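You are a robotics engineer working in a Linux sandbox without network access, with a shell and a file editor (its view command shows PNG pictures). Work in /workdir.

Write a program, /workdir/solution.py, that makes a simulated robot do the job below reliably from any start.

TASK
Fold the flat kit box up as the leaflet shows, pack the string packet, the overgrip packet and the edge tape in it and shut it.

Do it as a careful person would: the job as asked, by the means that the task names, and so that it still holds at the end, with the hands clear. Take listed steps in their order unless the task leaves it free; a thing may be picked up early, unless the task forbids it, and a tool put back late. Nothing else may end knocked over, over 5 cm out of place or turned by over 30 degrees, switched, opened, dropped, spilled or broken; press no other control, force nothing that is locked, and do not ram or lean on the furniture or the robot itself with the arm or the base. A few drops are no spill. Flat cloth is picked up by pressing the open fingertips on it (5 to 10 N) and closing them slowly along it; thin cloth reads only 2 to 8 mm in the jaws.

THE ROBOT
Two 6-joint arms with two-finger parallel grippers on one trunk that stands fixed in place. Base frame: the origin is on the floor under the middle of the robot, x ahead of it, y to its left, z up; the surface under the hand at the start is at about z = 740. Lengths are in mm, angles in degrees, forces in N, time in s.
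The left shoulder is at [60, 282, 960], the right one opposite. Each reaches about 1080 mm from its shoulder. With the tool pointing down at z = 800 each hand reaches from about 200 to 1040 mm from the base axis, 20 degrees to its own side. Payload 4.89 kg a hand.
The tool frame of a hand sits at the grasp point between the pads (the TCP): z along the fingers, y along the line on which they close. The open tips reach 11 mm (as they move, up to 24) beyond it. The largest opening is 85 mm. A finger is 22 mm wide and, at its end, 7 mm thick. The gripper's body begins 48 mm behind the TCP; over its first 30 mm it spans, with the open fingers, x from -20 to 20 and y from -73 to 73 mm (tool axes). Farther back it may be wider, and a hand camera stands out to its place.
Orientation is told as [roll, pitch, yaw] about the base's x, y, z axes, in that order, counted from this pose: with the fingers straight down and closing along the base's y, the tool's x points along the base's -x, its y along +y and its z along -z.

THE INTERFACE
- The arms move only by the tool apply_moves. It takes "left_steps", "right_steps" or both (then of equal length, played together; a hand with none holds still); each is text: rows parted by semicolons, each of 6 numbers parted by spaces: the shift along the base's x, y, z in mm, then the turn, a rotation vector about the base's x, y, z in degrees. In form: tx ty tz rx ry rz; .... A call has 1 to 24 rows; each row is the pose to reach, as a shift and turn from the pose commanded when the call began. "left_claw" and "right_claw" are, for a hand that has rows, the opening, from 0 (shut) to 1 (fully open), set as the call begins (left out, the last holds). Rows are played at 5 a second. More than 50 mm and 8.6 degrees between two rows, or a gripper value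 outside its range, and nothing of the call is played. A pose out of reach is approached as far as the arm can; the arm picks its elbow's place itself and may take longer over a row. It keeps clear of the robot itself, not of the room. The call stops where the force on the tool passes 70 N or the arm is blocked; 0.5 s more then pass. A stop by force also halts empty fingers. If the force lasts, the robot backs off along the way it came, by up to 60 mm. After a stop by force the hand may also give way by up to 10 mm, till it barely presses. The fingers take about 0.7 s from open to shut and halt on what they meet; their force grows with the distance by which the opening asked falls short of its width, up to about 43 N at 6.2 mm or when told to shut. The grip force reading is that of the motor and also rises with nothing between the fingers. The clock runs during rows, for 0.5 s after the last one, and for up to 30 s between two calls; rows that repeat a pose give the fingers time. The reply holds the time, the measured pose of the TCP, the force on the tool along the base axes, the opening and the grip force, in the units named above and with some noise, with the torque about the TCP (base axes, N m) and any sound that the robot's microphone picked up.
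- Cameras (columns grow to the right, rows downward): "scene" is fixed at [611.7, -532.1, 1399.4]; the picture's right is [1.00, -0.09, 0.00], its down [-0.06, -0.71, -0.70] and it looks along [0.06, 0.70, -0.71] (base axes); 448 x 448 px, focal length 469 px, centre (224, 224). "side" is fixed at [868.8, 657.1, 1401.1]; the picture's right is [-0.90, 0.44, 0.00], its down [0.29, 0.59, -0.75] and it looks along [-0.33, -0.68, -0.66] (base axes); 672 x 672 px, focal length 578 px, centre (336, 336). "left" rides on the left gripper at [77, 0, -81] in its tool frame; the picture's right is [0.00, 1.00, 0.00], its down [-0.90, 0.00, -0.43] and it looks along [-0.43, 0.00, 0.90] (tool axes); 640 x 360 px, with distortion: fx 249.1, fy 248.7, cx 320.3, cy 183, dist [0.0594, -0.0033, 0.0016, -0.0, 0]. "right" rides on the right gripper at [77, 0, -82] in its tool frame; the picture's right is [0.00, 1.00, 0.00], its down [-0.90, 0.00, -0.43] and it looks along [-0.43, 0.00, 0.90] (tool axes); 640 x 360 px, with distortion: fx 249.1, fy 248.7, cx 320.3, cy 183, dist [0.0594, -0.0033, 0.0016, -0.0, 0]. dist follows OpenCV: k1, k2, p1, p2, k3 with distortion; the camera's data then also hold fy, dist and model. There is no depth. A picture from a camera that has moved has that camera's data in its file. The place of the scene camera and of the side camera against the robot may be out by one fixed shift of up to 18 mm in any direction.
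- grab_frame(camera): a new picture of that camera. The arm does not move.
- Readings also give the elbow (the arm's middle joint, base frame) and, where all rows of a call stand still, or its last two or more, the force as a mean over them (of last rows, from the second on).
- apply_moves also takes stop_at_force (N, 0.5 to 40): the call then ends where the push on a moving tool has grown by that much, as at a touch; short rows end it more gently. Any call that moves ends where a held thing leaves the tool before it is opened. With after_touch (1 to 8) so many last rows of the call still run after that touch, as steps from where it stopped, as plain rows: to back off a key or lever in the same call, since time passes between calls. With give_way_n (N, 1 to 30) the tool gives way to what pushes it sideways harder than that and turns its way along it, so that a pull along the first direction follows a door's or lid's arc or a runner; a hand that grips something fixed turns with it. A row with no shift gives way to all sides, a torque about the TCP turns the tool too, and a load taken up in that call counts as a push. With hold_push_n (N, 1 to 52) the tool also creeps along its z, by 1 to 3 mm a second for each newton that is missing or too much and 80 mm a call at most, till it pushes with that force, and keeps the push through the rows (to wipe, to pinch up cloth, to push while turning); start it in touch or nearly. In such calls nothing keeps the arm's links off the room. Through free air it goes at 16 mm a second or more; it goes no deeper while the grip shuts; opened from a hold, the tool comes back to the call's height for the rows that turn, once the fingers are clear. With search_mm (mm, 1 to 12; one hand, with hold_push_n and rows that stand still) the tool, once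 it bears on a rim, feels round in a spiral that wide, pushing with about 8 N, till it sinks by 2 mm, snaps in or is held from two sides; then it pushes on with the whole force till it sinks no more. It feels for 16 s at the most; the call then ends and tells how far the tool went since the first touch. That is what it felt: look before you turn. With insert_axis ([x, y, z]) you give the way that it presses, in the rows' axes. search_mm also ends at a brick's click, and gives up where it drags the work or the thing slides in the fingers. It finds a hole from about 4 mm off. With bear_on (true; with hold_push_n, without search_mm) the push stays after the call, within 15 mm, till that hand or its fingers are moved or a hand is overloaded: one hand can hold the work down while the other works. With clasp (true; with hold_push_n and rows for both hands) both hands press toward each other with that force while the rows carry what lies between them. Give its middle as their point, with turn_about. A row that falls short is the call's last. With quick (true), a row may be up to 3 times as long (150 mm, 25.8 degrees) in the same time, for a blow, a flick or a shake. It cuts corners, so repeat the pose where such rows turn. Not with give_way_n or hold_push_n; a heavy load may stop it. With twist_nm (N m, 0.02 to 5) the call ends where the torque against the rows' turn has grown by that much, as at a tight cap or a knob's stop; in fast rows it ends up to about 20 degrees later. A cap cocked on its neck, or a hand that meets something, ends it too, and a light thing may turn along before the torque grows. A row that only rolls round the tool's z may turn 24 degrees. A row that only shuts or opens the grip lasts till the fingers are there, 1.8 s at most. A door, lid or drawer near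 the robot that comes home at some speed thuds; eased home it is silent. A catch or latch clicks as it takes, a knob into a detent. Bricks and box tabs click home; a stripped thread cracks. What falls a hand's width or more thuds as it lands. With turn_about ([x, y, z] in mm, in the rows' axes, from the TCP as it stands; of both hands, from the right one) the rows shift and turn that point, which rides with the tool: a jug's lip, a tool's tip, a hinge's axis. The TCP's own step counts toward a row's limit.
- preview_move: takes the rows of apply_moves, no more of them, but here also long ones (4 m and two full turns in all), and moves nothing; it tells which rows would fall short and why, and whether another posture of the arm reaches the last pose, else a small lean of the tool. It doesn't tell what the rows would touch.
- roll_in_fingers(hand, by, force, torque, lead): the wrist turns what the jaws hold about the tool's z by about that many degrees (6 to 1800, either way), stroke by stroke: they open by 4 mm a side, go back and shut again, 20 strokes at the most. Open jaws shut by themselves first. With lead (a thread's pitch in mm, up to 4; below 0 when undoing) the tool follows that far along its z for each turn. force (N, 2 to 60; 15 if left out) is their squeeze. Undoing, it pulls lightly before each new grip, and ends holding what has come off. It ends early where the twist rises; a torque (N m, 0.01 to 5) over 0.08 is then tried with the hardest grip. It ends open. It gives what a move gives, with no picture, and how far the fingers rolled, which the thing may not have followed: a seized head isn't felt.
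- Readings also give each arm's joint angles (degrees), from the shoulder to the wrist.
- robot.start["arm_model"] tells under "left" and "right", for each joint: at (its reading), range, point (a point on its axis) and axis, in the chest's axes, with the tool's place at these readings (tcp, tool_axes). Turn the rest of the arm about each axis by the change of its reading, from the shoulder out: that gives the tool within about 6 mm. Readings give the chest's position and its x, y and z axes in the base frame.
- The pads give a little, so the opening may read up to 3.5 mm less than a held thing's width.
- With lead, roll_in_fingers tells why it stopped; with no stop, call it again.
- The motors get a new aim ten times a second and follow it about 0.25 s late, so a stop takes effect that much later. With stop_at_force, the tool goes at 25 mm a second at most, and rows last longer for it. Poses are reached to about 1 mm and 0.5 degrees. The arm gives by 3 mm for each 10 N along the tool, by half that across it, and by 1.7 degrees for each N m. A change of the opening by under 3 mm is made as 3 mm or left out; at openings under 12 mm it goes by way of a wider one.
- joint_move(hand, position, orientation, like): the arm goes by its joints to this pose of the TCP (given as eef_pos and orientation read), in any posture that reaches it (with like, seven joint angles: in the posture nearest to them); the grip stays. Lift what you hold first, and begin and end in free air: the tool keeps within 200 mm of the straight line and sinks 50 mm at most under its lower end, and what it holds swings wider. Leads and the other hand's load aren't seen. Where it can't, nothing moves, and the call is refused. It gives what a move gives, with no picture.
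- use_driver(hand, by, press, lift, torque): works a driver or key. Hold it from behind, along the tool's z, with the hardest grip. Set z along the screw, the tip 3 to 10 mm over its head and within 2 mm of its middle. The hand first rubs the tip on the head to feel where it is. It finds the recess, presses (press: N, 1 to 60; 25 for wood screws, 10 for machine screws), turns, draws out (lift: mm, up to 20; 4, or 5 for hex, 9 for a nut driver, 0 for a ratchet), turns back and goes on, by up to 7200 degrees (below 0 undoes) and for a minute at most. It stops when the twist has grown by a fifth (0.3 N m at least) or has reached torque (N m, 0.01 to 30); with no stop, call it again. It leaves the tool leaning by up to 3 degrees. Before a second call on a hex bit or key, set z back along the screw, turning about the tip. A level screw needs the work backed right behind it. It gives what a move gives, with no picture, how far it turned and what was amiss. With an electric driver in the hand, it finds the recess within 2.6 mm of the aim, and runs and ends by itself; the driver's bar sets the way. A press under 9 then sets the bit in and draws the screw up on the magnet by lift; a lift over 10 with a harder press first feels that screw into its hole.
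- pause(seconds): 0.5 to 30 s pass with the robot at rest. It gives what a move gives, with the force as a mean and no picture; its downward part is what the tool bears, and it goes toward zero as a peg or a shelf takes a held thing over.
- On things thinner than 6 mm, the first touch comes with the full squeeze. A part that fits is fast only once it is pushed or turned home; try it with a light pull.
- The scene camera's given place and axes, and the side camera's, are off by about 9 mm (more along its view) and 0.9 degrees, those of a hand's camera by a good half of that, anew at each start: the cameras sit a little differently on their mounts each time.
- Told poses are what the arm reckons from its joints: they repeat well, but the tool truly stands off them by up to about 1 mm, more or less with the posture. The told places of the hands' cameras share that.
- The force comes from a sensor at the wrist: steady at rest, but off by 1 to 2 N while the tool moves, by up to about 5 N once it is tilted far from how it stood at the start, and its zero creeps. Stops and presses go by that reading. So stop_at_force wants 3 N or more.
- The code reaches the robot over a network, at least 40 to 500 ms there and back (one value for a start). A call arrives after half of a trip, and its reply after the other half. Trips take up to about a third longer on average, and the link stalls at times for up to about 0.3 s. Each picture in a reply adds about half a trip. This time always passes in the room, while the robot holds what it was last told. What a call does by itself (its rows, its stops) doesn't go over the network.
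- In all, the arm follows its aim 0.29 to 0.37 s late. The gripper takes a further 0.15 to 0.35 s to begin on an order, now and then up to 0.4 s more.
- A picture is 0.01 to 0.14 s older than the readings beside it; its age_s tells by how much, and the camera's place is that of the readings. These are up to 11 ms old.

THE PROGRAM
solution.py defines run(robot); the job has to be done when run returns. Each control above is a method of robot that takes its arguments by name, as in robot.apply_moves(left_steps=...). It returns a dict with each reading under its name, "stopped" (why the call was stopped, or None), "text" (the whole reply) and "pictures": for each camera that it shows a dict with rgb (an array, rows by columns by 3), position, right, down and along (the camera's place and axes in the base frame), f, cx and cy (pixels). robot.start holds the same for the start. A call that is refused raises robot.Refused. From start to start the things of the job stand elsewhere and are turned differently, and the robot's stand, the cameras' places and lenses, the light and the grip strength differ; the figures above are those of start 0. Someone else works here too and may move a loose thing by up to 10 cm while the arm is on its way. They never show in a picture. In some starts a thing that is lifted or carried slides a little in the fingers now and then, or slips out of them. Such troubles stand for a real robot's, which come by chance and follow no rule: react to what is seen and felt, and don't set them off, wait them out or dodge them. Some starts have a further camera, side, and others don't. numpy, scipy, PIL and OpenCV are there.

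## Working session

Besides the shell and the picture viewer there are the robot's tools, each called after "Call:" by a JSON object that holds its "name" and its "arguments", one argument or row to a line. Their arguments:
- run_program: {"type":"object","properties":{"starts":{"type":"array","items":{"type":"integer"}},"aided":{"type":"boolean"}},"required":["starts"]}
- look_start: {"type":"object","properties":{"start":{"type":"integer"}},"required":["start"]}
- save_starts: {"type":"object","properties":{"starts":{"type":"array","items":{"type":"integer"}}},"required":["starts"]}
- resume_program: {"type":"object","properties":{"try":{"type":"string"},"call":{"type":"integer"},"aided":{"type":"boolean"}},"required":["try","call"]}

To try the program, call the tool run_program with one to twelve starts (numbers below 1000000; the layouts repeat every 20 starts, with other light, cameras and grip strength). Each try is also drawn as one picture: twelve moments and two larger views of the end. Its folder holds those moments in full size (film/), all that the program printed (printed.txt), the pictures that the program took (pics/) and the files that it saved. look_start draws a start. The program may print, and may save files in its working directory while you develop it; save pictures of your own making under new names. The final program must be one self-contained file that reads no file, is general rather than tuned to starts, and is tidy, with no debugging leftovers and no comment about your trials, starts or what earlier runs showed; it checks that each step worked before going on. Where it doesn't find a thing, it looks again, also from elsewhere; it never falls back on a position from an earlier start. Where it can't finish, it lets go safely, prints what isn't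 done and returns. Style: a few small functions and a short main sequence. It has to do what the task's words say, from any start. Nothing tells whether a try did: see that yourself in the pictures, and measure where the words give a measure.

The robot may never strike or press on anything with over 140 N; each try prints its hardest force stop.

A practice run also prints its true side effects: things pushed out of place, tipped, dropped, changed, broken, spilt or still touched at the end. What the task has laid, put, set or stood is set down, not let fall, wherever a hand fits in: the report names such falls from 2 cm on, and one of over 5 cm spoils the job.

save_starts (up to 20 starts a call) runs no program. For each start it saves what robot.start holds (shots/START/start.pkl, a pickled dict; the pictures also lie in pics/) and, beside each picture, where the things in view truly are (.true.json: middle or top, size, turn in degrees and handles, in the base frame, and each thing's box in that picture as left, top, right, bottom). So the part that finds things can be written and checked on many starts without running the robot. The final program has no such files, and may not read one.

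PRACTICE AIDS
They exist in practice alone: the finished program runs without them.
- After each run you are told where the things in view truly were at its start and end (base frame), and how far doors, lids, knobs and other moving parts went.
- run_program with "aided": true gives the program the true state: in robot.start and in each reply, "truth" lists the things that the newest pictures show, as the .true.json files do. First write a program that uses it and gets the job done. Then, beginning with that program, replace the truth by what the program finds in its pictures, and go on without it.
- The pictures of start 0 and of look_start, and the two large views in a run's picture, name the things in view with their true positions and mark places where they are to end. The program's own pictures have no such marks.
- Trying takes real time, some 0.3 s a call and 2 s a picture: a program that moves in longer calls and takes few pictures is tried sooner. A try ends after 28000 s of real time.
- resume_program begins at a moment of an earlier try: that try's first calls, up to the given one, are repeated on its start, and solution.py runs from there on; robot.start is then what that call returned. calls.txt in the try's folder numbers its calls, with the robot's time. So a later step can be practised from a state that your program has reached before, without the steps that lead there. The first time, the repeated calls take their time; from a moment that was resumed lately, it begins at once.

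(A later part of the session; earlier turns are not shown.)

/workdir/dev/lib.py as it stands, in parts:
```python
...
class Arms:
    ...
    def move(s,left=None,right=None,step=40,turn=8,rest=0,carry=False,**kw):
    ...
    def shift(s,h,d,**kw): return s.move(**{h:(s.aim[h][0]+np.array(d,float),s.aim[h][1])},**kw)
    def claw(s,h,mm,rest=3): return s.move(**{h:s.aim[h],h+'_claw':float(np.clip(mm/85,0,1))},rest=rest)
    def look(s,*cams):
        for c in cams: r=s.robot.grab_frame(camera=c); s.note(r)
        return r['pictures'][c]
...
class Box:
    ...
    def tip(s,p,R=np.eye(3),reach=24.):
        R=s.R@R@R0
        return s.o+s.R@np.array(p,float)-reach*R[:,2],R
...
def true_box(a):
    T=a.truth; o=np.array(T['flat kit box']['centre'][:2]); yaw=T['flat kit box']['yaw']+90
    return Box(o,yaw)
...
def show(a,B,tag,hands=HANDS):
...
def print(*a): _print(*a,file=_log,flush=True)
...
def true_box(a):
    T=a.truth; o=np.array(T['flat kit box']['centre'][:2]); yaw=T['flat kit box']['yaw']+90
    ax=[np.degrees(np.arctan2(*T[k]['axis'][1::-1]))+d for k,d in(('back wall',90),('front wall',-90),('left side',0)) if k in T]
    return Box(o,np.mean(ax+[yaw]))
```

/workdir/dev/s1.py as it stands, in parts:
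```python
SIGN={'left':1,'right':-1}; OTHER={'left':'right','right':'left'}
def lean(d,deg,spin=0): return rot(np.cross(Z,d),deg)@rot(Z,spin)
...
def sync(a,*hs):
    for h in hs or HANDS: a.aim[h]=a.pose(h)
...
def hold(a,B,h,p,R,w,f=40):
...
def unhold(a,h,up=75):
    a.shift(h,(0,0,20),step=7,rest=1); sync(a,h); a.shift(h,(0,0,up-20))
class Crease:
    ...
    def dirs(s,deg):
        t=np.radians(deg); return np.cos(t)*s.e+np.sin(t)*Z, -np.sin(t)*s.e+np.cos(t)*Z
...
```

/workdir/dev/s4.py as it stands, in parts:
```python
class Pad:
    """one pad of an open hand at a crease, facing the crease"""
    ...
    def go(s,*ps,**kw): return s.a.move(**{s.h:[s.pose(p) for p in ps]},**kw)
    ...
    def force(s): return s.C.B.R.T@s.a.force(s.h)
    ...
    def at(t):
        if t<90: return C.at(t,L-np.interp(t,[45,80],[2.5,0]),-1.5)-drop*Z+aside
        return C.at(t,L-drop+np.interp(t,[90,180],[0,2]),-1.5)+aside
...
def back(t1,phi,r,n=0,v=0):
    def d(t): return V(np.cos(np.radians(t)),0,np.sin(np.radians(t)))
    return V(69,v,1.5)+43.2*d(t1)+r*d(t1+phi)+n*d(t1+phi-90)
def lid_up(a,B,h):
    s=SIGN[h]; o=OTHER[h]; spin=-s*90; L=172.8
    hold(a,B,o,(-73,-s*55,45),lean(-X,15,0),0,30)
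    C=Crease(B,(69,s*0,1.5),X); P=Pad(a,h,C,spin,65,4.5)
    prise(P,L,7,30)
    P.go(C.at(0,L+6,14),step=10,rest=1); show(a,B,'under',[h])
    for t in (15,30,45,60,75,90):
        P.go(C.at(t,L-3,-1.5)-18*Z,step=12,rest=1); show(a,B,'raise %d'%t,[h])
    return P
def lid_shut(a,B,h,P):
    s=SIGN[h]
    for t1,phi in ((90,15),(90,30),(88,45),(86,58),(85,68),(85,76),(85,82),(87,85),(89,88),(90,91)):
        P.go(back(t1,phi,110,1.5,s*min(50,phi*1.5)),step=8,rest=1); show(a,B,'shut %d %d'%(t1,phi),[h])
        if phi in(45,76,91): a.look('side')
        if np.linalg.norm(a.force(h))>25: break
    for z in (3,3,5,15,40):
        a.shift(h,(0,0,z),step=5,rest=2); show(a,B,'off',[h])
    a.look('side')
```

```bash
cd /workdir; grep -n " 54[0-7]\." runs/022_start0/calls.txt
cat > dev/e5.py <<'E'
def run(robot):
    a=Arms(robot); h='left'; B=Box((559,104.5),-13.8)
    C=Crease(B,(69,0,1.5),X); P=Pad(a,h,C,-90,65,4.5)
    for t,r in ((45,164),(60,162),(75,160),(88,158),(98,153)):
        P.go(C.at(t-7,r+1,-3),C.at(t,r,-3),step=12,rest=1); show(a,B,'raise %d'%t,[h])
    a.look('side')
    P.go(*[C.at(t,155) for t in (85,70,55,40,28)],step=15,rest=1); show(a,B,'rel',[h]); a.look('side')
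    P.go(*[C.at(t,155) for t in (40,55,70,85)],step=15,rest=1); show(a,B,'again',[h])
    lid_shut(a,B,h,P)
E
./mk s1 s2 s4 e5
```

```text
240:240 541.1 s apply_moves
241:241 543.4 s apply_moves
242:242 546.8 s apply_moves
```

Call:
{"name": "resume_program", "arguments": {
  "try": "runs/022_start0",
  "call": 241,
  "aided": true
}}

```text
start 0: the program ran to its end; ended at 592 s after 28 calls; force stops 0; side effects: kit box roll is still touched; picture: runs/023_start0/film.png
truly, at the start (base frame, mm): flat kit box middle [560.0, 107.0, 741.0], turned -99.0 degrees; string packet middle [609.0, 364.0, 748.0], turned -127.0 degrees; flat kit box inside top [562.0, 107.0, 743.0], turned -99.0 degrees; overgrip packet middle [600.0, -195.0, 749.0], turned -121.0 degrees; edge tape middle [686.0, -179.0, 749.0], turned -91.0 degrees; flat kit box left side middle [580.0, 224.0, 741.0], turned to 0.0 degrees (shut 90.0, open 0.0); flat kit box left back ear middle [669.0, 209.0, 741.0], turned to 0.0 degrees (shut 90.0, open 0.0); flat kit box left front ear middle [488.0, 239.0, 741.0], turned to -0.0 degrees (shut 90.0, open 0.0); flat kit box left lid wing middle [755.0, 185.0, 741.0], turned to 0.0 degrees (shut 90.0, open 0.0); flat kit box back wall middle [650.0, 92.0, 741.0], turned to -0.0 degrees (shut 90.0, open 0.0); flat kit box front wall middle [471.0, 122.0, 741.0], turned to -0.0 degrees (shut 90.0, open 0.0); flat kit box wall top middle [446.0, 126.0, 741.0], turned to -0.0 degrees (shut 90.0, open 0.0); flat kit box right side middle [541.0, -9.0, 741.0], turned to 0.0 degrees (shut 90.0, open 0.0); flat kit box lid middle [734.0, 78.0, 741.0], turned to 0.0 degrees (shut 90.0, open 0.0); flat kit box right back ear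 middle [630.0, -24.0, 741.0], turned to 0.0 degrees (shut 90.0, open 0.0); flat kit box inner wall middle [422.0, 130.0, 741.0], turned to 0.0 degrees (shut 90.0, open 0.0)
truly, at the end (base frame, mm): flat kit box middle [560.0, 106.0, 742.0], turned -103.0 degrees; string packet middle [609.0, 364.0, 748.0], turned -127.0 degrees; flat kit box inside top [561.0, 105.0, 743.0], turned -103.0 degrees; overgrip packet middle [600.0, -195.0, 749.0], turned -121.0 degrees; edge tape middle [686.0, -179.0, 749.0], turned -91.0 degrees; flat kit box wall top middle [495.0, 121.0, 785.0], turned to 89.0 degrees (shut 90.0, open 0.0); flat kit box front wall middle [492.0, 121.0, 763.0], turned to 89.3 degrees (shut 90.0, open 0.0); flat kit box inner wall middle [499.0, 120.0, 764.0], turned to 90.1 degrees (shut 90.0, open 0.0); flat kit box right side middle [537.0, 11.0, 763.0], turned to 89.0 degrees (shut 90.0, open 0.0); flat kit box left side middle [582.0, 200.0, 763.0], turned to 89.1 degrees (shut 90.0, open 0.0); flat kit box right back ear middle [607.0, 20.0, 764.0], turned to 89.2 degrees (shut 90.0, open 0.0); flat kit box left back ear middle [641.0, 161.0, 764.0], turned to 87.5 degrees (shut 90.0, open 0.0); flat kit box back wall middle [648.0, 85.0, 742.0], turned to 1.6 degrees (shut 90.0, open 0.0); flat kit box right lid wing middle [705.0, -23.0, 778.0], turned to 91.3 degrees (shut 90.0, open 0.0); flat kit box lid middle [728.0, 66.0, 762.0], turned to 15.1 degrees (shut 90.0, open 0.0); flat kit box left lid wing middle [748.0, 155.0, 778.0], turned to 90.5 degrees (shut 90.0, open 0.0)
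truly, parts that move: flat kit box left side turns from 90 (shut) to 0 (open) degrees: 0 at the start, 0 to 89.1 on the way, 89.1 at the end; flat kit box left back ear turns from 90 (shut) to 0 (open) degrees: 0 at the start, 0 to 87.6 on the way, 87.5 at the end; flat kit box left front ear turns from 90 (shut) to 0 (open) degrees: -0 at the start, -0 to -0 on the way, -0 at the end; flat kit box left lid wing turns from 90 (shut) to 0 (open) degrees: 0 at the start, 0 to 90.6 on the way, 90.5 at the end; flat kit box back wall turns from 90 (shut) to 0 (open) degrees: -0 at the start, -0.3 to 17.6 on the way, 1.6 at the end; flat kit box front wall turns from 90 (shut) to 0 (open) degrees: -0 at the start, -0 to 90.6 on the way, 89.3 at the end; flat kit box wall top turns from 90 (shut) to 0 (open) degrees: -0 at the start, -0 to 89.2 on the way, 89 at the end; flat kit box right side turns from 90 (shut) to 0 (open) degrees: 0 at the start, 0 to 89.1 on the way, 89 at the end
```

```bash
cd /workdir; ./lg; ./crop 023 'pics/*side.png' 200 220 520 520 480 3
```

```text
runs/023_start0
raise 45 t546 l (153.4 -0.2 111.3) F(2.2 -0.7 0.1) | RS=89.1 LBE=87.5 RBE=89.2 FW=90.2 WT=89 IW=90 BW=15.7 LID=37 LW=90.6 RW=91.4 FL=91.9 [559.0, 105.0, 742.0] -104.0 
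raise 60 t548 l (118.1 -0.5 136.1) F(1.4 1.1 -0.4) | BW=17.6 LID=51 [559.0, 105.0, 744.0] -103.0 2
raise 75 t550 l (79.2 -0.1 151.1) F(0.5 0.1 -0.7) | LS=89.1 BW=1.5 LID=15 [559.0, 105.0, 742.0] -103.0 
raise 88 t552 l (43.3 -0.0 155.1) F(0.1 0.5 -0.5) |  
raise 98 t553 l (16.6 -0.1 149.4) F(-0.1 0.8 -0.9) |  
rel t558 l (171.7 -0.1 69.7) F(0.2 0.5 -0.1) |  
again t562 l (48.2 -0.5 151.7) F(0.0 0.0 -0.4) |  
shut 90 15 t565 l (7.7 21.9 146.6) F(0.2 0.0 -0.7) |  
shut 90 30 t567 l (-19.2 44.8 136.6) F(0.0 0.3 0.1) |  
shut 88 45 t569 l (-38.0 50.0 122.2) F(0.4 0.4 0.0) |  
shut 86 58 t571 l (-50.5 49.9 106.0) F(0.6 0.5 0.4) |  
shut 85 68 t573 l (-58.7 49.3 91.5) F(-0.3 0.5 0.6) |  
shut 85 76 t574 l (-64.5 50.1 77.6) F(-0.2 -0.0 0.3) |  
shut 85 82 t577 l (-68.2 49.4 66.5) F(-0.1 0.4 0.1) |  
shut 87 85 t578 l (-71.8 49.9 57.2) F(-0.1 0.4 0.0) |  
shut 89 88 t580 l (-74.7 50.2 47.9) F(0.2 1.0 0.3) |  
shut 90 91 t581 l (-75.2 49.9 39.8) F(-0.4 0.1 0.4) |  
off t583 l (-75.3 49.7 43.1) F(0.3 0.1 -0.4) |  
off t585 l (-74.9 49.6 45.8) F(-0.3 0.8 -0.1) | FW=89.3 
off t586 l (-75.3 49.4 50.5) F(-0.3 0.2 -0.4) |  
off t588 l (-75.6 49.0 65.9) F(0.4 -0.1 -0.5) |  [560.0, 105.0, 742.0] -103.0 
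off t591 l (-75.5 49.5 105.8) F(-0.2 0.5 -0.8) |  [560.0, 106.0, 742.0] -103.0 
['299_side.png', '302_side.png', '307_side.png', '311_side.png', '316_side.png', '323_side.png']
```

```bash
cd /workdir; grep -n " 51[0-6]\." runs/022_start0/calls.txt; python - <<'E'
s=open('dev/s4.py').read()
s=s[:s.index('def lid_up')]+'''def lid_up(a,B,h):
    s=SIGN[h]; o=OTHER[h]; spin=-s*90; v=s*25
    hold(a,B,o,(0,-s*35,3),lean(-s*Y,24,s*90),50,25)
    C=Crease(B,(69,v,1.5),X)
    def grip(t):
        D=t+min(t/4,5); return B.tip(C.at(t,171.3-min(t/12,2))+5.5*C.dirs(D+90)[0],lean(-X,D,spin))
    p,R=grip(0)
    a.move(**{h:(p+70*Z,R),h+'_claw':30/85},rest=1); sync(a,h)
    a.move(**{h:grip(0)},step=20,rest=1); a.claw(h,0); show(a,B,'pinch w%.1f'%a.last[h+'_width'],[h])
    for ts in ((8,16,24),(32,40,48),(38,28,22)):
        a.move(**{h:[grip(t) for t in ts]},step=12,rest=1); show(a,B,'lift %d w%.1f'%(ts[-1],a.last[h+'_width']),[h])
    a.claw(h,65); sync(a,h); show(a,B,'open',[h])
    P=Pad(a,h,C,spin,65,4.5)
    P.go(C.at(20,190),C.at(13,180),step=10,rest=1); show(a,B,'under',[h])
    for t,r in ((20,165),(30,160),(45,157),(60,155),(75,155),(92,155)):
        P.go(C.at(t,r),step=12,rest=1); show(a,B,'raise %d'%t,[h])
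    P.go(*[C.at(t,155) for t in (75,60,45,32)],step=15,rest=1); show(a,B,'rel',[h]); a.look('side')
    unhold(a,o)
    return P
def lid_shut(a,B,h,P):
    s=SIGN[h]; o=OTHER[h]; C=P.C
    hold(a,B,o,(-74,-s*55,45),lean(-X,10,0),0,35)
    P.go(*[C.at(t,160) for t in (40,55,70,85)],step=15,rest=1); show(a,B,'again',[h])
    for t1,phi,r in ((90,15,116),(90,30,113),(88,45,110),(86,58,110),(85,68,110),(85,76,110),(85,82,110),(87,85,110),(89,88,110),(90,91,110)):
        P.go(back(t1,phi,r,1.5,s*min(50,25+phi)),step=8,rest=1); show(a,B,'shut %d %d'%(t1,phi),[h])
        if phi in(45,76,91): a.look('side')
        if np.linalg.norm(a.force(h))>25: break
    for z in (3,3,5,15,40):
        a.shift(h,(0,0,z),step=5,rest=2); show(a,B,'off',[h])
    a.look('side')
'''
open('dev/s4.py','w').write(s)
E
cat > dev/e5.py <<'E'
def run(robot):
    a=Arms(robot); a.look('side'); B=true_box(a); print(B.o,B.yaw)
    P=lid_up(a,B,'left'); lid_shut(a,B,'left',P)
E
./mk s1 s2 s4 e5
```

```text
224:224 510.9 s apply_moves
225:225 512.2 s apply_moves
226:226 513.4 s apply_moves
227:227 513.6 s grab_frame
```

```bash
cd /workdir && cat dev/lib.py
```

```text
import numpy as np
from scipy.spatial.transform import Rotation as Rot
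R0=np.diag([-1.,1,-1]); HANDS=('left','right'); TABLE=740.
def ori(rpy): return Rot.from_euler('xyz',rpy,degrees=True).as_matrix()@R0
def rot(axis,deg): return Rot.from_rotvec(np.array(axis,float)*deg,degrees=True).as_matrix()
X,Y,Z=np.eye(3)
def between(a,b,t):
    rv=Rot.from_matrix(b[1]@a[1].T).as_rotvec()
    return a[0]+(b[0]-a[0])*t, Rot.from_rotvec(rv*t).as_matrix()@a[1]
def gap(a,b): return np.linalg.norm(b[0]-a[0]), np.degrees(Rot.from_matrix(b[1]@a[1].T).magnitude())
class Arms:
    def __init__(s,robot):
        s.robot=robot; s.last=robot.start; s.truth={}; s.note(robot.start)
        s.last=s.last if 'left_eef_pos' in s.last else robot.pause(seconds=0.5); s.aim={h:s.pose(h) for h in HANDS}
    def note(s,r):
        for t in r.get('truth') or []: s.truth[t['name'].replace('flat kit box ','')]=dict(t,t=s.last['time_s'])
    def pose(s,h): return np.array(s.last[h+'_eef_pos']),ori(s.last[h+'_orientation'])
    def force(s,h): return np.array(s.last[h+'_ft_force'])
    def move(s,left=None,right=None,step=40,turn=8,rest=0,carry=False,**kw):
        paths={h:(p if isinstance(p,list) else [p]) for h,p in(('left',left),('right',right)) if p is not None}
        n=max(map(len,paths.values())); rows={h:[] for h in paths}; at=dict(s.aim)
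        for i in range(n):
            to={h:p[min(i,len(p)-1)] for h,p in paths.items()}
            k=int(max(1,*[np.ceil(max(gap(at[h],to[h])[0]/step,gap(at[h],to[h])[1]/turn)-1e-6) for h in paths]))
            for h in paths: rows[h]+=[between(at[h],to[h],j/k) for j in range(1,k+1)]
            at.update(to)
        for h in rows: rows[h]+=[rows[h][-1]]*rest
        for i in range(0,len(next(iter(rows.values()))),24):
            args={h+'_steps':';'.join(' '.join('%.2f'%v for v in np.r_[p-s.aim[h][0],Rot.from_matrix(R@s.aim[h][1].T).as_rotvec(degrees=True)]) for p,R in rows[h][i:i+24]) for h in rows}
            s.last=r=s.robot.apply_moves(**args,**kw); s.note(r)
            pre=r['text'].split('time_s')[0].strip()
            if pre and not r['stopped']: print('NOTE',pre[:200])
            if 'heard' in r['text']: print('HEARD',r['time_s'],r['text'].split('heard')[1][:40].split(chr(10))[0])
            if r['stopped']:
                if 'stop_at_force' not in kw and 'left the tool' not in r['stopped']: print('STOP',r['stopped'])
                for h in HANDS: s.aim[h]=s.pose(h)
                if 'left the tool' in r['stopped'] and not carry: return s.move(**{h:p[-1] for h,p in paths.items()},step=step,turn=turn,rest=rest)
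                return r['stopped']
            for h in rows: s.aim[h]=rows[h][i:i+24][-1]
    def shift(s,h,d,**kw): return s.move(**{h:(s.aim[h][0]+np.array(d,float),s.aim[h][1])},**kw)
    def claw(s,h,mm,rest=3): return s.move(**{h:s.aim[h],h+'_claw':float(np.clip(mm/85,0,1))},rest=rest)
    def look(s,*cams):
        for c in cams: r=s.robot.grab_frame(camera=c); s.note(r)
        return r['pictures'][c]
    def pause(s,t): s.last=s.robot.pause(seconds=t); s.note(s.last)
class Box:
    def __init__(s,o,yaw): s.o=np.array([o[0],o[1],TABLE]); s.R=rot(Z,yaw); s.yaw=yaw
    def tip(s,p,R=np.eye(3),reach=24.):
        R=s.R@R@R0
        return s.o+s.R@np.array(p,float)-reach*R[:,2],R
    def local(s,pose,reach=24.): return s.R.T@(pose[0]+reach*pose[1][:,2]-s.o)
def true_box(a):
    T=a.truth; o=np.array(T['flat kit box']['centre'][:2]); yaw=T['flat kit box']['yaw']+90
    return Box(o,yaw)
SH={'left side':'LS','right side':'RS','left front ear':'LFE','right front ear':'RFE','left back ear':'LBE','right back ear':'RBE','front wall':'FW','wall top':'WT','inner wall':'IW','back wall':'BW','lid':'LID','left lid wing':'LW','right lid wing':'RW','lid flap':'FL'}
PREV={}
def show(a,B,tag,hands=HANDS):
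    t=a.last['time_s']; f=lambda v:'('+' '.join('%.1f'%x for x in v)+')'
    s=' '.join('%s %s F%s'%(h[0],f(B.local(a.pose(h))),f(B.R.T@a.force(h))) for h in hands)
    ang=' '.join('%s=%g'%(v,a.truth[k]['now']) for k,v in SH.items() if k in a.truth and a.truth[k]['t']>=t-0.01 and abs(a.truth[k]['now']-PREV.get(k,0))>0.9)
    PREV.update({k:a.truth[k]['now'] for k,v in SH.items() if ' '+v+'=' in ' '+ang})
    b=a.truth.get('flat kit box',{})
    snd=[]
    bs='%s %s %s'%(b.get('centre'),b.get('yaw'),b.get('tilt') or '')
    print('%s t%.0f %s | %s %s'%(tag,t,s,ang,bs if bs!=PREV.get('box') else ''),*snd); PREV['box']=bs
_log=open('log.txt','w')
_print=print
def print(*a): _print(*a,file=_log,flush=True)
def reach(w): return float(np.interp(w,[0,10,20,35,50,65,75,85],[24,24.2,24,22.9,20.7,17.5,14.6,10.9]))
def pad(B,p,R,w,side):
    """pose with the lower edge of one pad (side=+1: the finger at tool +y) at p"""
    R=B.R@R@R0
    return B.o+B.R@np.array(p,float)-reach(w)*R[:,2]-side*w/2*R[:,1],R
def press(a,h,f=15):
    a.shift(h,(0,0,-20),step=2,stop_at_force=3); a.shift(h,(0,0,-0.3*f),rest=2)
def bear(a,h,f=20):
    a.move(**{h:a.aim[h]},rest=5,hold_push_n=f,bear_on=True,insert_axis=[0,0,-1]); print(a.last['text'].split('time_s')[0], a.last['stopped'])
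    a.aim[h]=a.pose(h)
def true_box(a):
    T=a.truth; o=np.array(T['flat kit box']['centre'][:2]); yaw=T['flat kit box']['yaw']+90
    ax=[np.degrees(np.arctan2(*T[k]['axis'][1::-1]))+d for k,d in(('back wall',90),('front wall',-90),('left side',0)) if k in T]
    return Box(o,np.mean(ax+[yaw]))
```

```bash
cd /workdir && cat dev/s1.py dev/s2.py dev/s4.py dev/e5.py; cat mk lg crop
```

```text
SIGN={'left':1,'right':-1}; OTHER={'left':'right','right':'left'}
def lean(d,deg,spin=0): return rot(np.cross(Z,d),deg)@rot(Z,spin)
def V(*a): return np.array(a,float)
def sync(a,*hs):
    for h in hs or HANDS: a.aim[h]=a.pose(h)
def touch(a,h,depth=20): return a.shift(h,(0,0,-depth),step=2,stop_at_force=3)
def hold(a,B,h,p,R,w,f=40):
    up=B.tip(V(*p[:2],75),R,reach(w))
    a.move(**{h:up,h+'_claw':w/85},rest=1); sync(a,h)
    a.move(**{h:B.tip(V(*p[:2],p[2]+9),R,reach(w))},step=20,rest=1)
    touch(a,h)
    kw=dict(hold_push_n=f,bear_on=True,insert_axis=[0,0,-1])
    a.move(**{h:a.aim[h]},rest=5,**kw); 
    F=a.force(h)*[1,1,0]
    a.shift(h,F*0.17,rest=3,**kw); sync(a,h)
def unhold(a,h,up=75):
    a.shift(h,(0,0,20),step=7,rest=1); sync(a,h); a.shift(h,(0,0,up-20))
class Crease:
    def __init__(s,B,p,e): s.B=B; s.p=V(*p); s.e=V(*e)
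    def dirs(s,deg):
        t=np.radians(deg); return np.cos(t)*s.e+np.sin(t)*Z, -np.sin(t)*s.e+np.cos(t)*Z
    def at(s,deg,r,n=0): er,et=s.dirs(deg); return s.p+r*er+n*et
    def pad(s,p,tilt,spin,w):
        side=np.sign((rot(Z,spin)@Y)@s.e)
        return pad(s.B,p,lean(s.e,tilt,spin),w,side)
def lift_edge(a,h,C,L,spin,N=13,upto=60,w=55,T=6,sag=0):
    B=C.B
    def go(p,tilt=T,**kw): return a.move(**{h:C.pad(p,tilt,spin,w)},**kw)
    def where():
        o=C.pad(V(0,0,0),T,spin,w)[0]; return B.R.T@(a.pose(h)[0]-o)
    go(C.at(0,L+4,70),**{h+'_claw':w/85},rest=1); sync(a,h)
    go(C.at(0,L+4,4),step=20,rest=2); sync(a,h); F0=a.force(h)
    n=-1.8; r=L+4
    for i in range(4):
        go(C.at(0,r,n),step=3,rest=2); F=B.R.T@(a.force(h)-F0)
        if F[2]>1.5 or where()[2]<-1.2: break
        n-=0.7
    r=L-3
    for i in range(6):
        go(C.at(0,r,n),step=2.5,rest=2); F=B.R.T@(a.force(h)-F0)
        if F@C.e>N-2: break
        r-=min(3,(N-F@C.e)/3)
    show(a,B,'edge r %.1f meas %.1f z %.1f'%(r,(where()-C.p)@C.e,where()[2]),[h])
    th0=0
    for th in (15,28,upto) if sag else (15,35,upto):
        a.move(**{h:[C.pad(C.at(t,r-sag*min(1,t/25)**1.5,n),T-t*0.3,spin,w) for t in np.linspace(th0,th,6)[1:]]},rest=2); th0=th
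        F=B.R.T@(a.force(h)-F0); er,et=C.dirs(th)
        r+=np.clip((F@er-N)*0.3,-1.5,1.5)
        if th==upto or F@er<7 or sag: show(a,B,'lift %d Fr %.1f Ft %.1f'%(th,F@er,F@et),[h])
        if F@er<3: raise Exception('slipped')
    a.move(**{h:[C.pad(C.at(upto,r+6,n),T-th*0.3,spin,w),C.pad(C.at(upto-25,L+8),T,spin,w)]},step=5,rest=1); sync(a,h); show(a,B,'let go',[h])
def side(a,B,h):
    s=SIGN[h]; o=OTHER[h]
    hold(a,B,o,(0,-s*35,3),lean(-s*Y,20,s*90),50)
    C=Crease(B,(0,s*96.5,1.5),s*Y)
    lift_edge(a,h,C,43,0)
    def tip(p,t): return B.tip(p,lean(C.e,t))
    a.move(**{h:tip(C.at(0,58,30),20),h+'_claw':0},rest=2)
    a.move(**{h:[tip(C.at(0,54,5),20)]+[tip(C.at(t,35,-6),20) for t in(30,45,60,75,90,105,120,135,148,157)]},step=7,rest=2); show(a,B,'over',[h])
    a.move(**{h:[tip(C.at(t,35,-6),20) for t in(140,120,100,80,65)]+[tip(C.at(60,70),20)]},step=12,rest=2); show(a,B,'rel',[h])
    a.shift(h,(0,0,30)); unhold(a,o)
def ears(a,B,h):
    s=SIGN[h]; o=OTHER[h]
    a.move(**{h:B.tip((0,s*150,90))})
    hold(a,B,o,(0,-s*25,3),lean(-s*Y,22,s*90),40,20)
    R=np.eye(3)
    for d in (-1,1):
        def fin(deg,z=7,r=39,off=0):
            c,n=np.cos(np.radians(deg)),np.sin(np.radians(deg)); k=11*abs(n)+6*abs(c)+1.5+off
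            return B.tip((d*(65.8+r*c+k*n),s*(96.5-r*n+k*c),z),R)
        a.move(**{h:fin(-25,70,off=6),h+'_claw':0},rest=1); sync(a,h)
        a.move(**{h:fin(-25,7,off=6)},step=15)
        for ds in ((0,15,30),(45,60,75,90),(105,120,135,150),(160,168)):
            a.move(**{h:[fin(t) for t in ds]},step=6,rest=1); show(a,B,'ear %d'%ds[-1],[h])
        a.move(**{h:[fin(t) for t in (150,125,100,80,62)]+[fin(62,70)]},step=14,rest=1); show(a,B,'ear free',[h])
    R=lean(s*Y,15)
    a.move(**{h:[B.tip((0,s*130,70),R),B.tip((0,s*130,30),R)]},step=25)
    a.move(**{h:[B.tip((0,s*103,30),R),B.tip((0,s*125,30),R),B.tip((0,s*130,80),R)]},step=10); show(a,B,'side set',[h])
    unhold(a,o)
def dirn(t): return V(-np.cos(np.radians(t)),0,np.sin(np.radians(t)))
def chain(t1,phi,r,n=0,v=0,split=0.25):
    return V(-69,v,1.5)+43*dirn(t1)+6.7*dirn(t1+phi*split)+r*dirn(t1+phi)+n*dirn(t1+phi-90)
def ball(B,c,R):
    """closed fingertip, seen along tool x as a disc of radius 5.5 round c"""
    return B.tip(c,R,24-5.)
def front1(a,B,h='left'):
    s=SIGN[h]; o=OTHER[h]; spin=-s*90
    a.move(**{h:B.tip((-160,s*60,110))})
    hold(a,B,o,(48,-s*10,3),lean(-s*Y,15,s*90),32,35)
    C=Crease(B,(-114.5,0,1.5),-X)
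    lift_edge(a,h,C,44,spin,N=13,upto=90,sag=0.01)
def front1b(a,B,h='left'):
    s=SIGN[h]; o=OTHER[h]; spin=-s*90; v=s*10
    R=lean(-X,22,spin)
    def arc(psi,d): return ball(B,V(-69,v,1.5)+d*dirn(psi),R)
    a.move(**{h:ball(B,V(-175,v,75),R)},rest=0)
    a.move(**{h:ball(B,V(-175,v,40),R),h+'_claw':0},rest=2)
    a.move(**{h:[ball(B,V(-165,v,9),R),ball(B,V(-150,v,9),R)]+[arc(*p) for p in((13,68),(25,62),(45,60),(70,62),(93,65))]},step=7,rest=1); show(a,B,'up',[h])
    a.move(**{h:[arc(*p) for p in((75,70),(55,85),(48,105))]},step=12,rest=1); show(a,B,'back',[h])
def front2(a,B,h='left'):
    s=SIGN[h]; o=OTHER[h]; spin=-s*90; v=s*45
    def inner(t1,phi,w,r=31,off=0):
        D=t1+phi; lam=np.interp(D,[180,225,270],[25,15,0])
        R=lean(-X,lam,spin); y=lean(-X,lam)@X; z=-lean(-X,lam)@Z; n=dirn(D-90)
        p=chain(t1,phi,r,1.5+off,v)
        if -n@y>0: p=p+4*n-3*y+4*z
        return pad(B,p,R,w,np.sign((rot(Z,spin)@Y)@X))
    a.move(**{h:inner(45,45,48,34,off=15),h+'_claw':48/85},step=20,rest=2); sync(a,h)
    for t1,phi,r in((55,50,35),(70,56,36),(78,66,36),(79,80,35),(79,95,34)):
        a.move(**{h:inner(t1,phi,48,r)},step=5,rest=1); show(a,B,'roll %d %d'%(t1,phi),[h])
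    a.look('side')
    for t1,phi,w in((80,110,43),(82,125,38),(84,140,31),(86,152,25),(88,163,19),(90,172,14)):
        a.move(**{h:inner(t1,phi,w,31),h+'_claw':w/85},step=3,rest=2); show(a,B,'roll %d w%.1f f%.1f'%(phi,a.last[h+'_width'],a.last[h+'_finger_force']),[h])
    a.move(**{h:B.tip((-65,v,14),rot(Z,spin)),h+'_claw':11/85},step=3,rest=3); show(a,B,'sq w%.1f f%.1f'%(a.last[h+'_width'],a.last[h+'_finger_force']),[h])
def front3(a,B,h='left'):
    s=SIGN[h]; o=OTHER[h]
    unhold(a,o,85); show(a,B,'unheld')
    R=lean(-s*Y,12,s*90); u=B.local(a.pose(h))[0]+2
    a.move(**{o:B.tip((u,-s*55,85),R),o+'_claw':0},rest=2); sync(a,o)
    for z in (54,42,36,33,30):
        a.move(**{o:B.tip((u,-s*55,z),R)},step=5,rest=2); show(a,B,'press %d w%.1f f%.1f'%(z,a.last[h+'_width'],a.last[h+'_finger_force']))
        if a.force(o)[2]>45: break
    a.claw(h,25); show(a,B,'open w%.1f'%a.last[h+'_width'])
    a.shift(o,(0,0,60),step=10); sync(a); a.shift(h,(0,0,70),step=15); show(a,B,'away'); a.look('side')
class Pad:
    """one pad of an open hand at a crease, facing the crease"""
    def __init__(s,a,h,C,spin,w,T): s.a,s.h,s.C,s.spin,s.w,s.T=a,h,C,spin,w,T
    def pose(s,p): return s.C.pad(p,s.T,s.spin,s.w)
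    def go(s,*ps,**kw): return s.a.move(**{s.h:[s.pose(p) for p in ps]},**kw)
    def where(s): return s.C.B.R.T@(s.a.pose(s.h)[0]-s.pose(V(0,0,0))[0])
    def force(s): return s.C.B.R.T@s.a.force(s.h)
def prise(P,L,N,upto):
    a,h,C=P.a,P.h,P.C; B=C.B
    P.go(C.at(0,L+5,70),**{h+'_claw':P.w/85},rest=1); sync(a,h)
    P.go(C.at(0,L+5,4),step=20,rest=2); sync(a,h); F0=P.force()
    n=-2.5
    for i in range(4):
        P.go(C.at(0,L+5,n),step=3,rest=2); F=P.force()-F0
        if F[2]>3: break
        n-=max(0.5,(4.5-F[2])/3)
    show(a,B,'table n %.1f'%n,[h])
    r=L-N/4
    for i in range(6):
        P.go(C.at(0,r,n),step=2.5,rest=2); F=P.force()-F0
        if F@C.e>N-2: break
        r-=min(3,(N-F@C.e)/3)
    show(a,B,'edge r %.1f meas %.1f z %.1f'%(r,(P.where()-C.p)@C.e,P.where()[2]),[h])
    for t0,t1 in ((0,upto*.4),(upto*.4,upto)):
        P.go(*[C.at(t,r,n) for t in np.linspace(t0,t1,6)[1:]],rest=2)
        F=P.force()-F0; er,et=C.dirs(t1); r+=np.clip((F@er-N)*0.3,-2,1.5)
        show(a,B,'lift %d Fr %.1f Ft %.1f'%(t1,F@er,F@et),[h])
    P.go(C.at(upto,L+5,n),C.at(upto/2,L+7),step=5,rest=1); sync(a,h); show(a,B,'let go',[h])
def swing(P,L,to,aside=V(0,0,0),drop=8):
    a,h,C=P.a,P.h,P.C; B=C.B
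    def at(t):
        if t<90: return C.at(t,L-np.interp(t,[45,80],[2.5,0]),-1.5)-drop*Z+aside
        return C.at(t,L-drop+np.interp(t,[90,180],[0,2]),-1.5)+aside
    t0=np.degrees(np.arcsin((drop+1)/L))
    P.go(C.at(0,L+6,10)+aside,C.at(0,L+6,-0.5)+aside,at(t0),step=10,rest=1); show(a,B,'under',[h])
    for ts in ((25,35,45),(55,65,78,90),(105,120,135),(150,(150+to)/2,to)):
        P.go(*[at(t) for t in ts],step=7,rest=2); show(a,B,'swing %d'%ts[-1],[h])
    P.go(*[at(t) for t in np.linspace(to,70,7)[1:]],C.at(70,L+45)+aside,step=10,rest=1); sync(a,h); show(a,B,'rel',[h])
def flap(a,B,h):
    s=SIGN[h]; o=OTHER[h]; spin=-s*90; L=34
    a.move(**{h:B.tip((200,s*120,110))})
    hold(a,B,o,(160,-s*30,3),lean(-s*Y,24,s*90),50,45)
    a.move(**{h:B.tip((240,s*70,110),rot(Z,spin))})
    P=Pad(a,h,Crease(B,(240.3,s*12,1.5),X),spin,65,4.5)
    prise(P,L,16,45); swing(P,L,184,s*40*Y)
    a.shift(h,(0,0,30)); unhold(a,o)
def back(t1,phi,r,n=0,v=0):
    def d(t): return V(np.cos(np.radians(t)),0,np.sin(np.radians(t)))
    return V(69,v,1.5)+43.2*d(t1)+r*d(t1+phi)+n*d(t1+phi-90)
def lid_up(a,B,h):
    s=SIGN[h]; o=OTHER[h]; spin=-s*90; v=s*25
    hold(a,B,o,(0,-s*35,3),lean(-s*Y,24,s*90),50,25)
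    C=Crease(B,(69,v,1.5),X)
    def grip(t):
        D=t+min(t/4,5); return B.tip(C.at(t,171.3-min(t/12,2))+5.5*C.dirs(D+90)[0],lean(-X,D,spin))
    p,R=grip(0)
    a.move(**{h:(p+70*Z,R),h+'_claw':30/85},rest=1); sync(a,h)
    a.move(**{h:grip(0)},step=20,rest=1); a.claw(h,0); show(a,B,'pinch w%.1f'%a.last[h+'_width'],[h])
    for ts in ((8,16,24),(32,40,48),(38,28,22)):
        a.move(**{h:[grip(t) for t in ts]},step=12,rest=1); show(a,B,'lift %d w%.1f'%(ts[-1],a.last[h+'_width']),[h])
    a.claw(h,65); sync(a,h); show(a,B,'open',[h])
    P=Pad(a,h,C,spin,65,4.5)
    P.go(C.at(20,190),C.at(13,180),step=10,rest=1); show(a,B,'under',[h])
    for t,r in ((20,165),(30,160),(45,157),(60,155),(75,155),(92,155)):
        P.go(C.at(t,r),step=12,rest=1); show(a,B,'raise %d'%t,[h])
    P.go(*[C.at(t,155) for t in (75,60,45,32)],step=15,rest=1); show(a,B,'rel',[h]); a.look('side')
    unhold(a,o)
    return P
def lid_shut(a,B,h,P):
    s=SIGN[h]; o=OTHER[h]; C=P.C
    hold(a,B,o,(-74,-s*55,45),lean(-X,10,0),0,35)
    P.go(*[C.at(t,160) for t in (40,55,70,85)],step=15,rest=1); show(a,B,'again',[h])
    for t1,phi,r in ((90,15,116),(90,30,113),(88,45,110),(86,58,110),(85,68,110),(85,76,110),(85,82,110),(87,85,110),(89,88,110),(90,91,110)):
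        P.go(back(t1,phi,r,1.5,s*min(50,25+phi)),step=8,rest=1); show(a,B,'shut %d %d'%(t1,phi),[h])
        if phi in(45,76,91): a.look('side')
        if np.linalg.norm(a.force(h))>25: break
    for z in (3,3,5,15,40):
        a.shift(h,(0,0,z),step=5,rest=2); show(a,B,'off',[h])
    a.look('side')
def run(robot):
    a=Arms(robot); a.look('side'); B=true_box(a); print(B.o,B.yaw)
    P=lid_up(a,B,'left'); lid_shut(a,B,'left',P)
#!/bin/bash
cd /workdir; cat dev/lib.py $(for e in "$@"; do echo dev/$e.py; done) > solution.py
#!/bin/bash
cd /workdir; d=$(ls -d runs/* | tail -${1:-1} | head -1); echo $d; cat $(find $d -name log.txt); cat $d/printed.txt | tail -15
#!/usr/bin/env python3
# crop RUN glob x0 y0 x1 y1 [size] [cols]
import sys; from tools import *
fs=sorted(glob.glob(glob.glob('runs/%s*'%sys.argv[1])[0]+'/'+sys.argv[2])); box=list(map(int,sys.argv[3:7])); S=int(sys.argv[7]) if len(sys.argv)>7 else 440; cols=int(sys.argv[8]) if len(sys.argv)>8 else 3
print([f.split('/')[-1] for f in fs])
ims=[np.array(Image.open(f).convert('RGB').crop(box).resize((S,int(S*(box[3]-box[1])/(box[2]-box[0]))),Image.LANCZOS)) for f in fs]
cols=min(cols,len(ims))
while len(ims)%cols: ims.append(ims[0]*0)
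Image.fromarray(np.vstack([np.hstack(ims[i:i+cols]) for i in range(0,len(ims),cols)])).save('pics/t.png')
```

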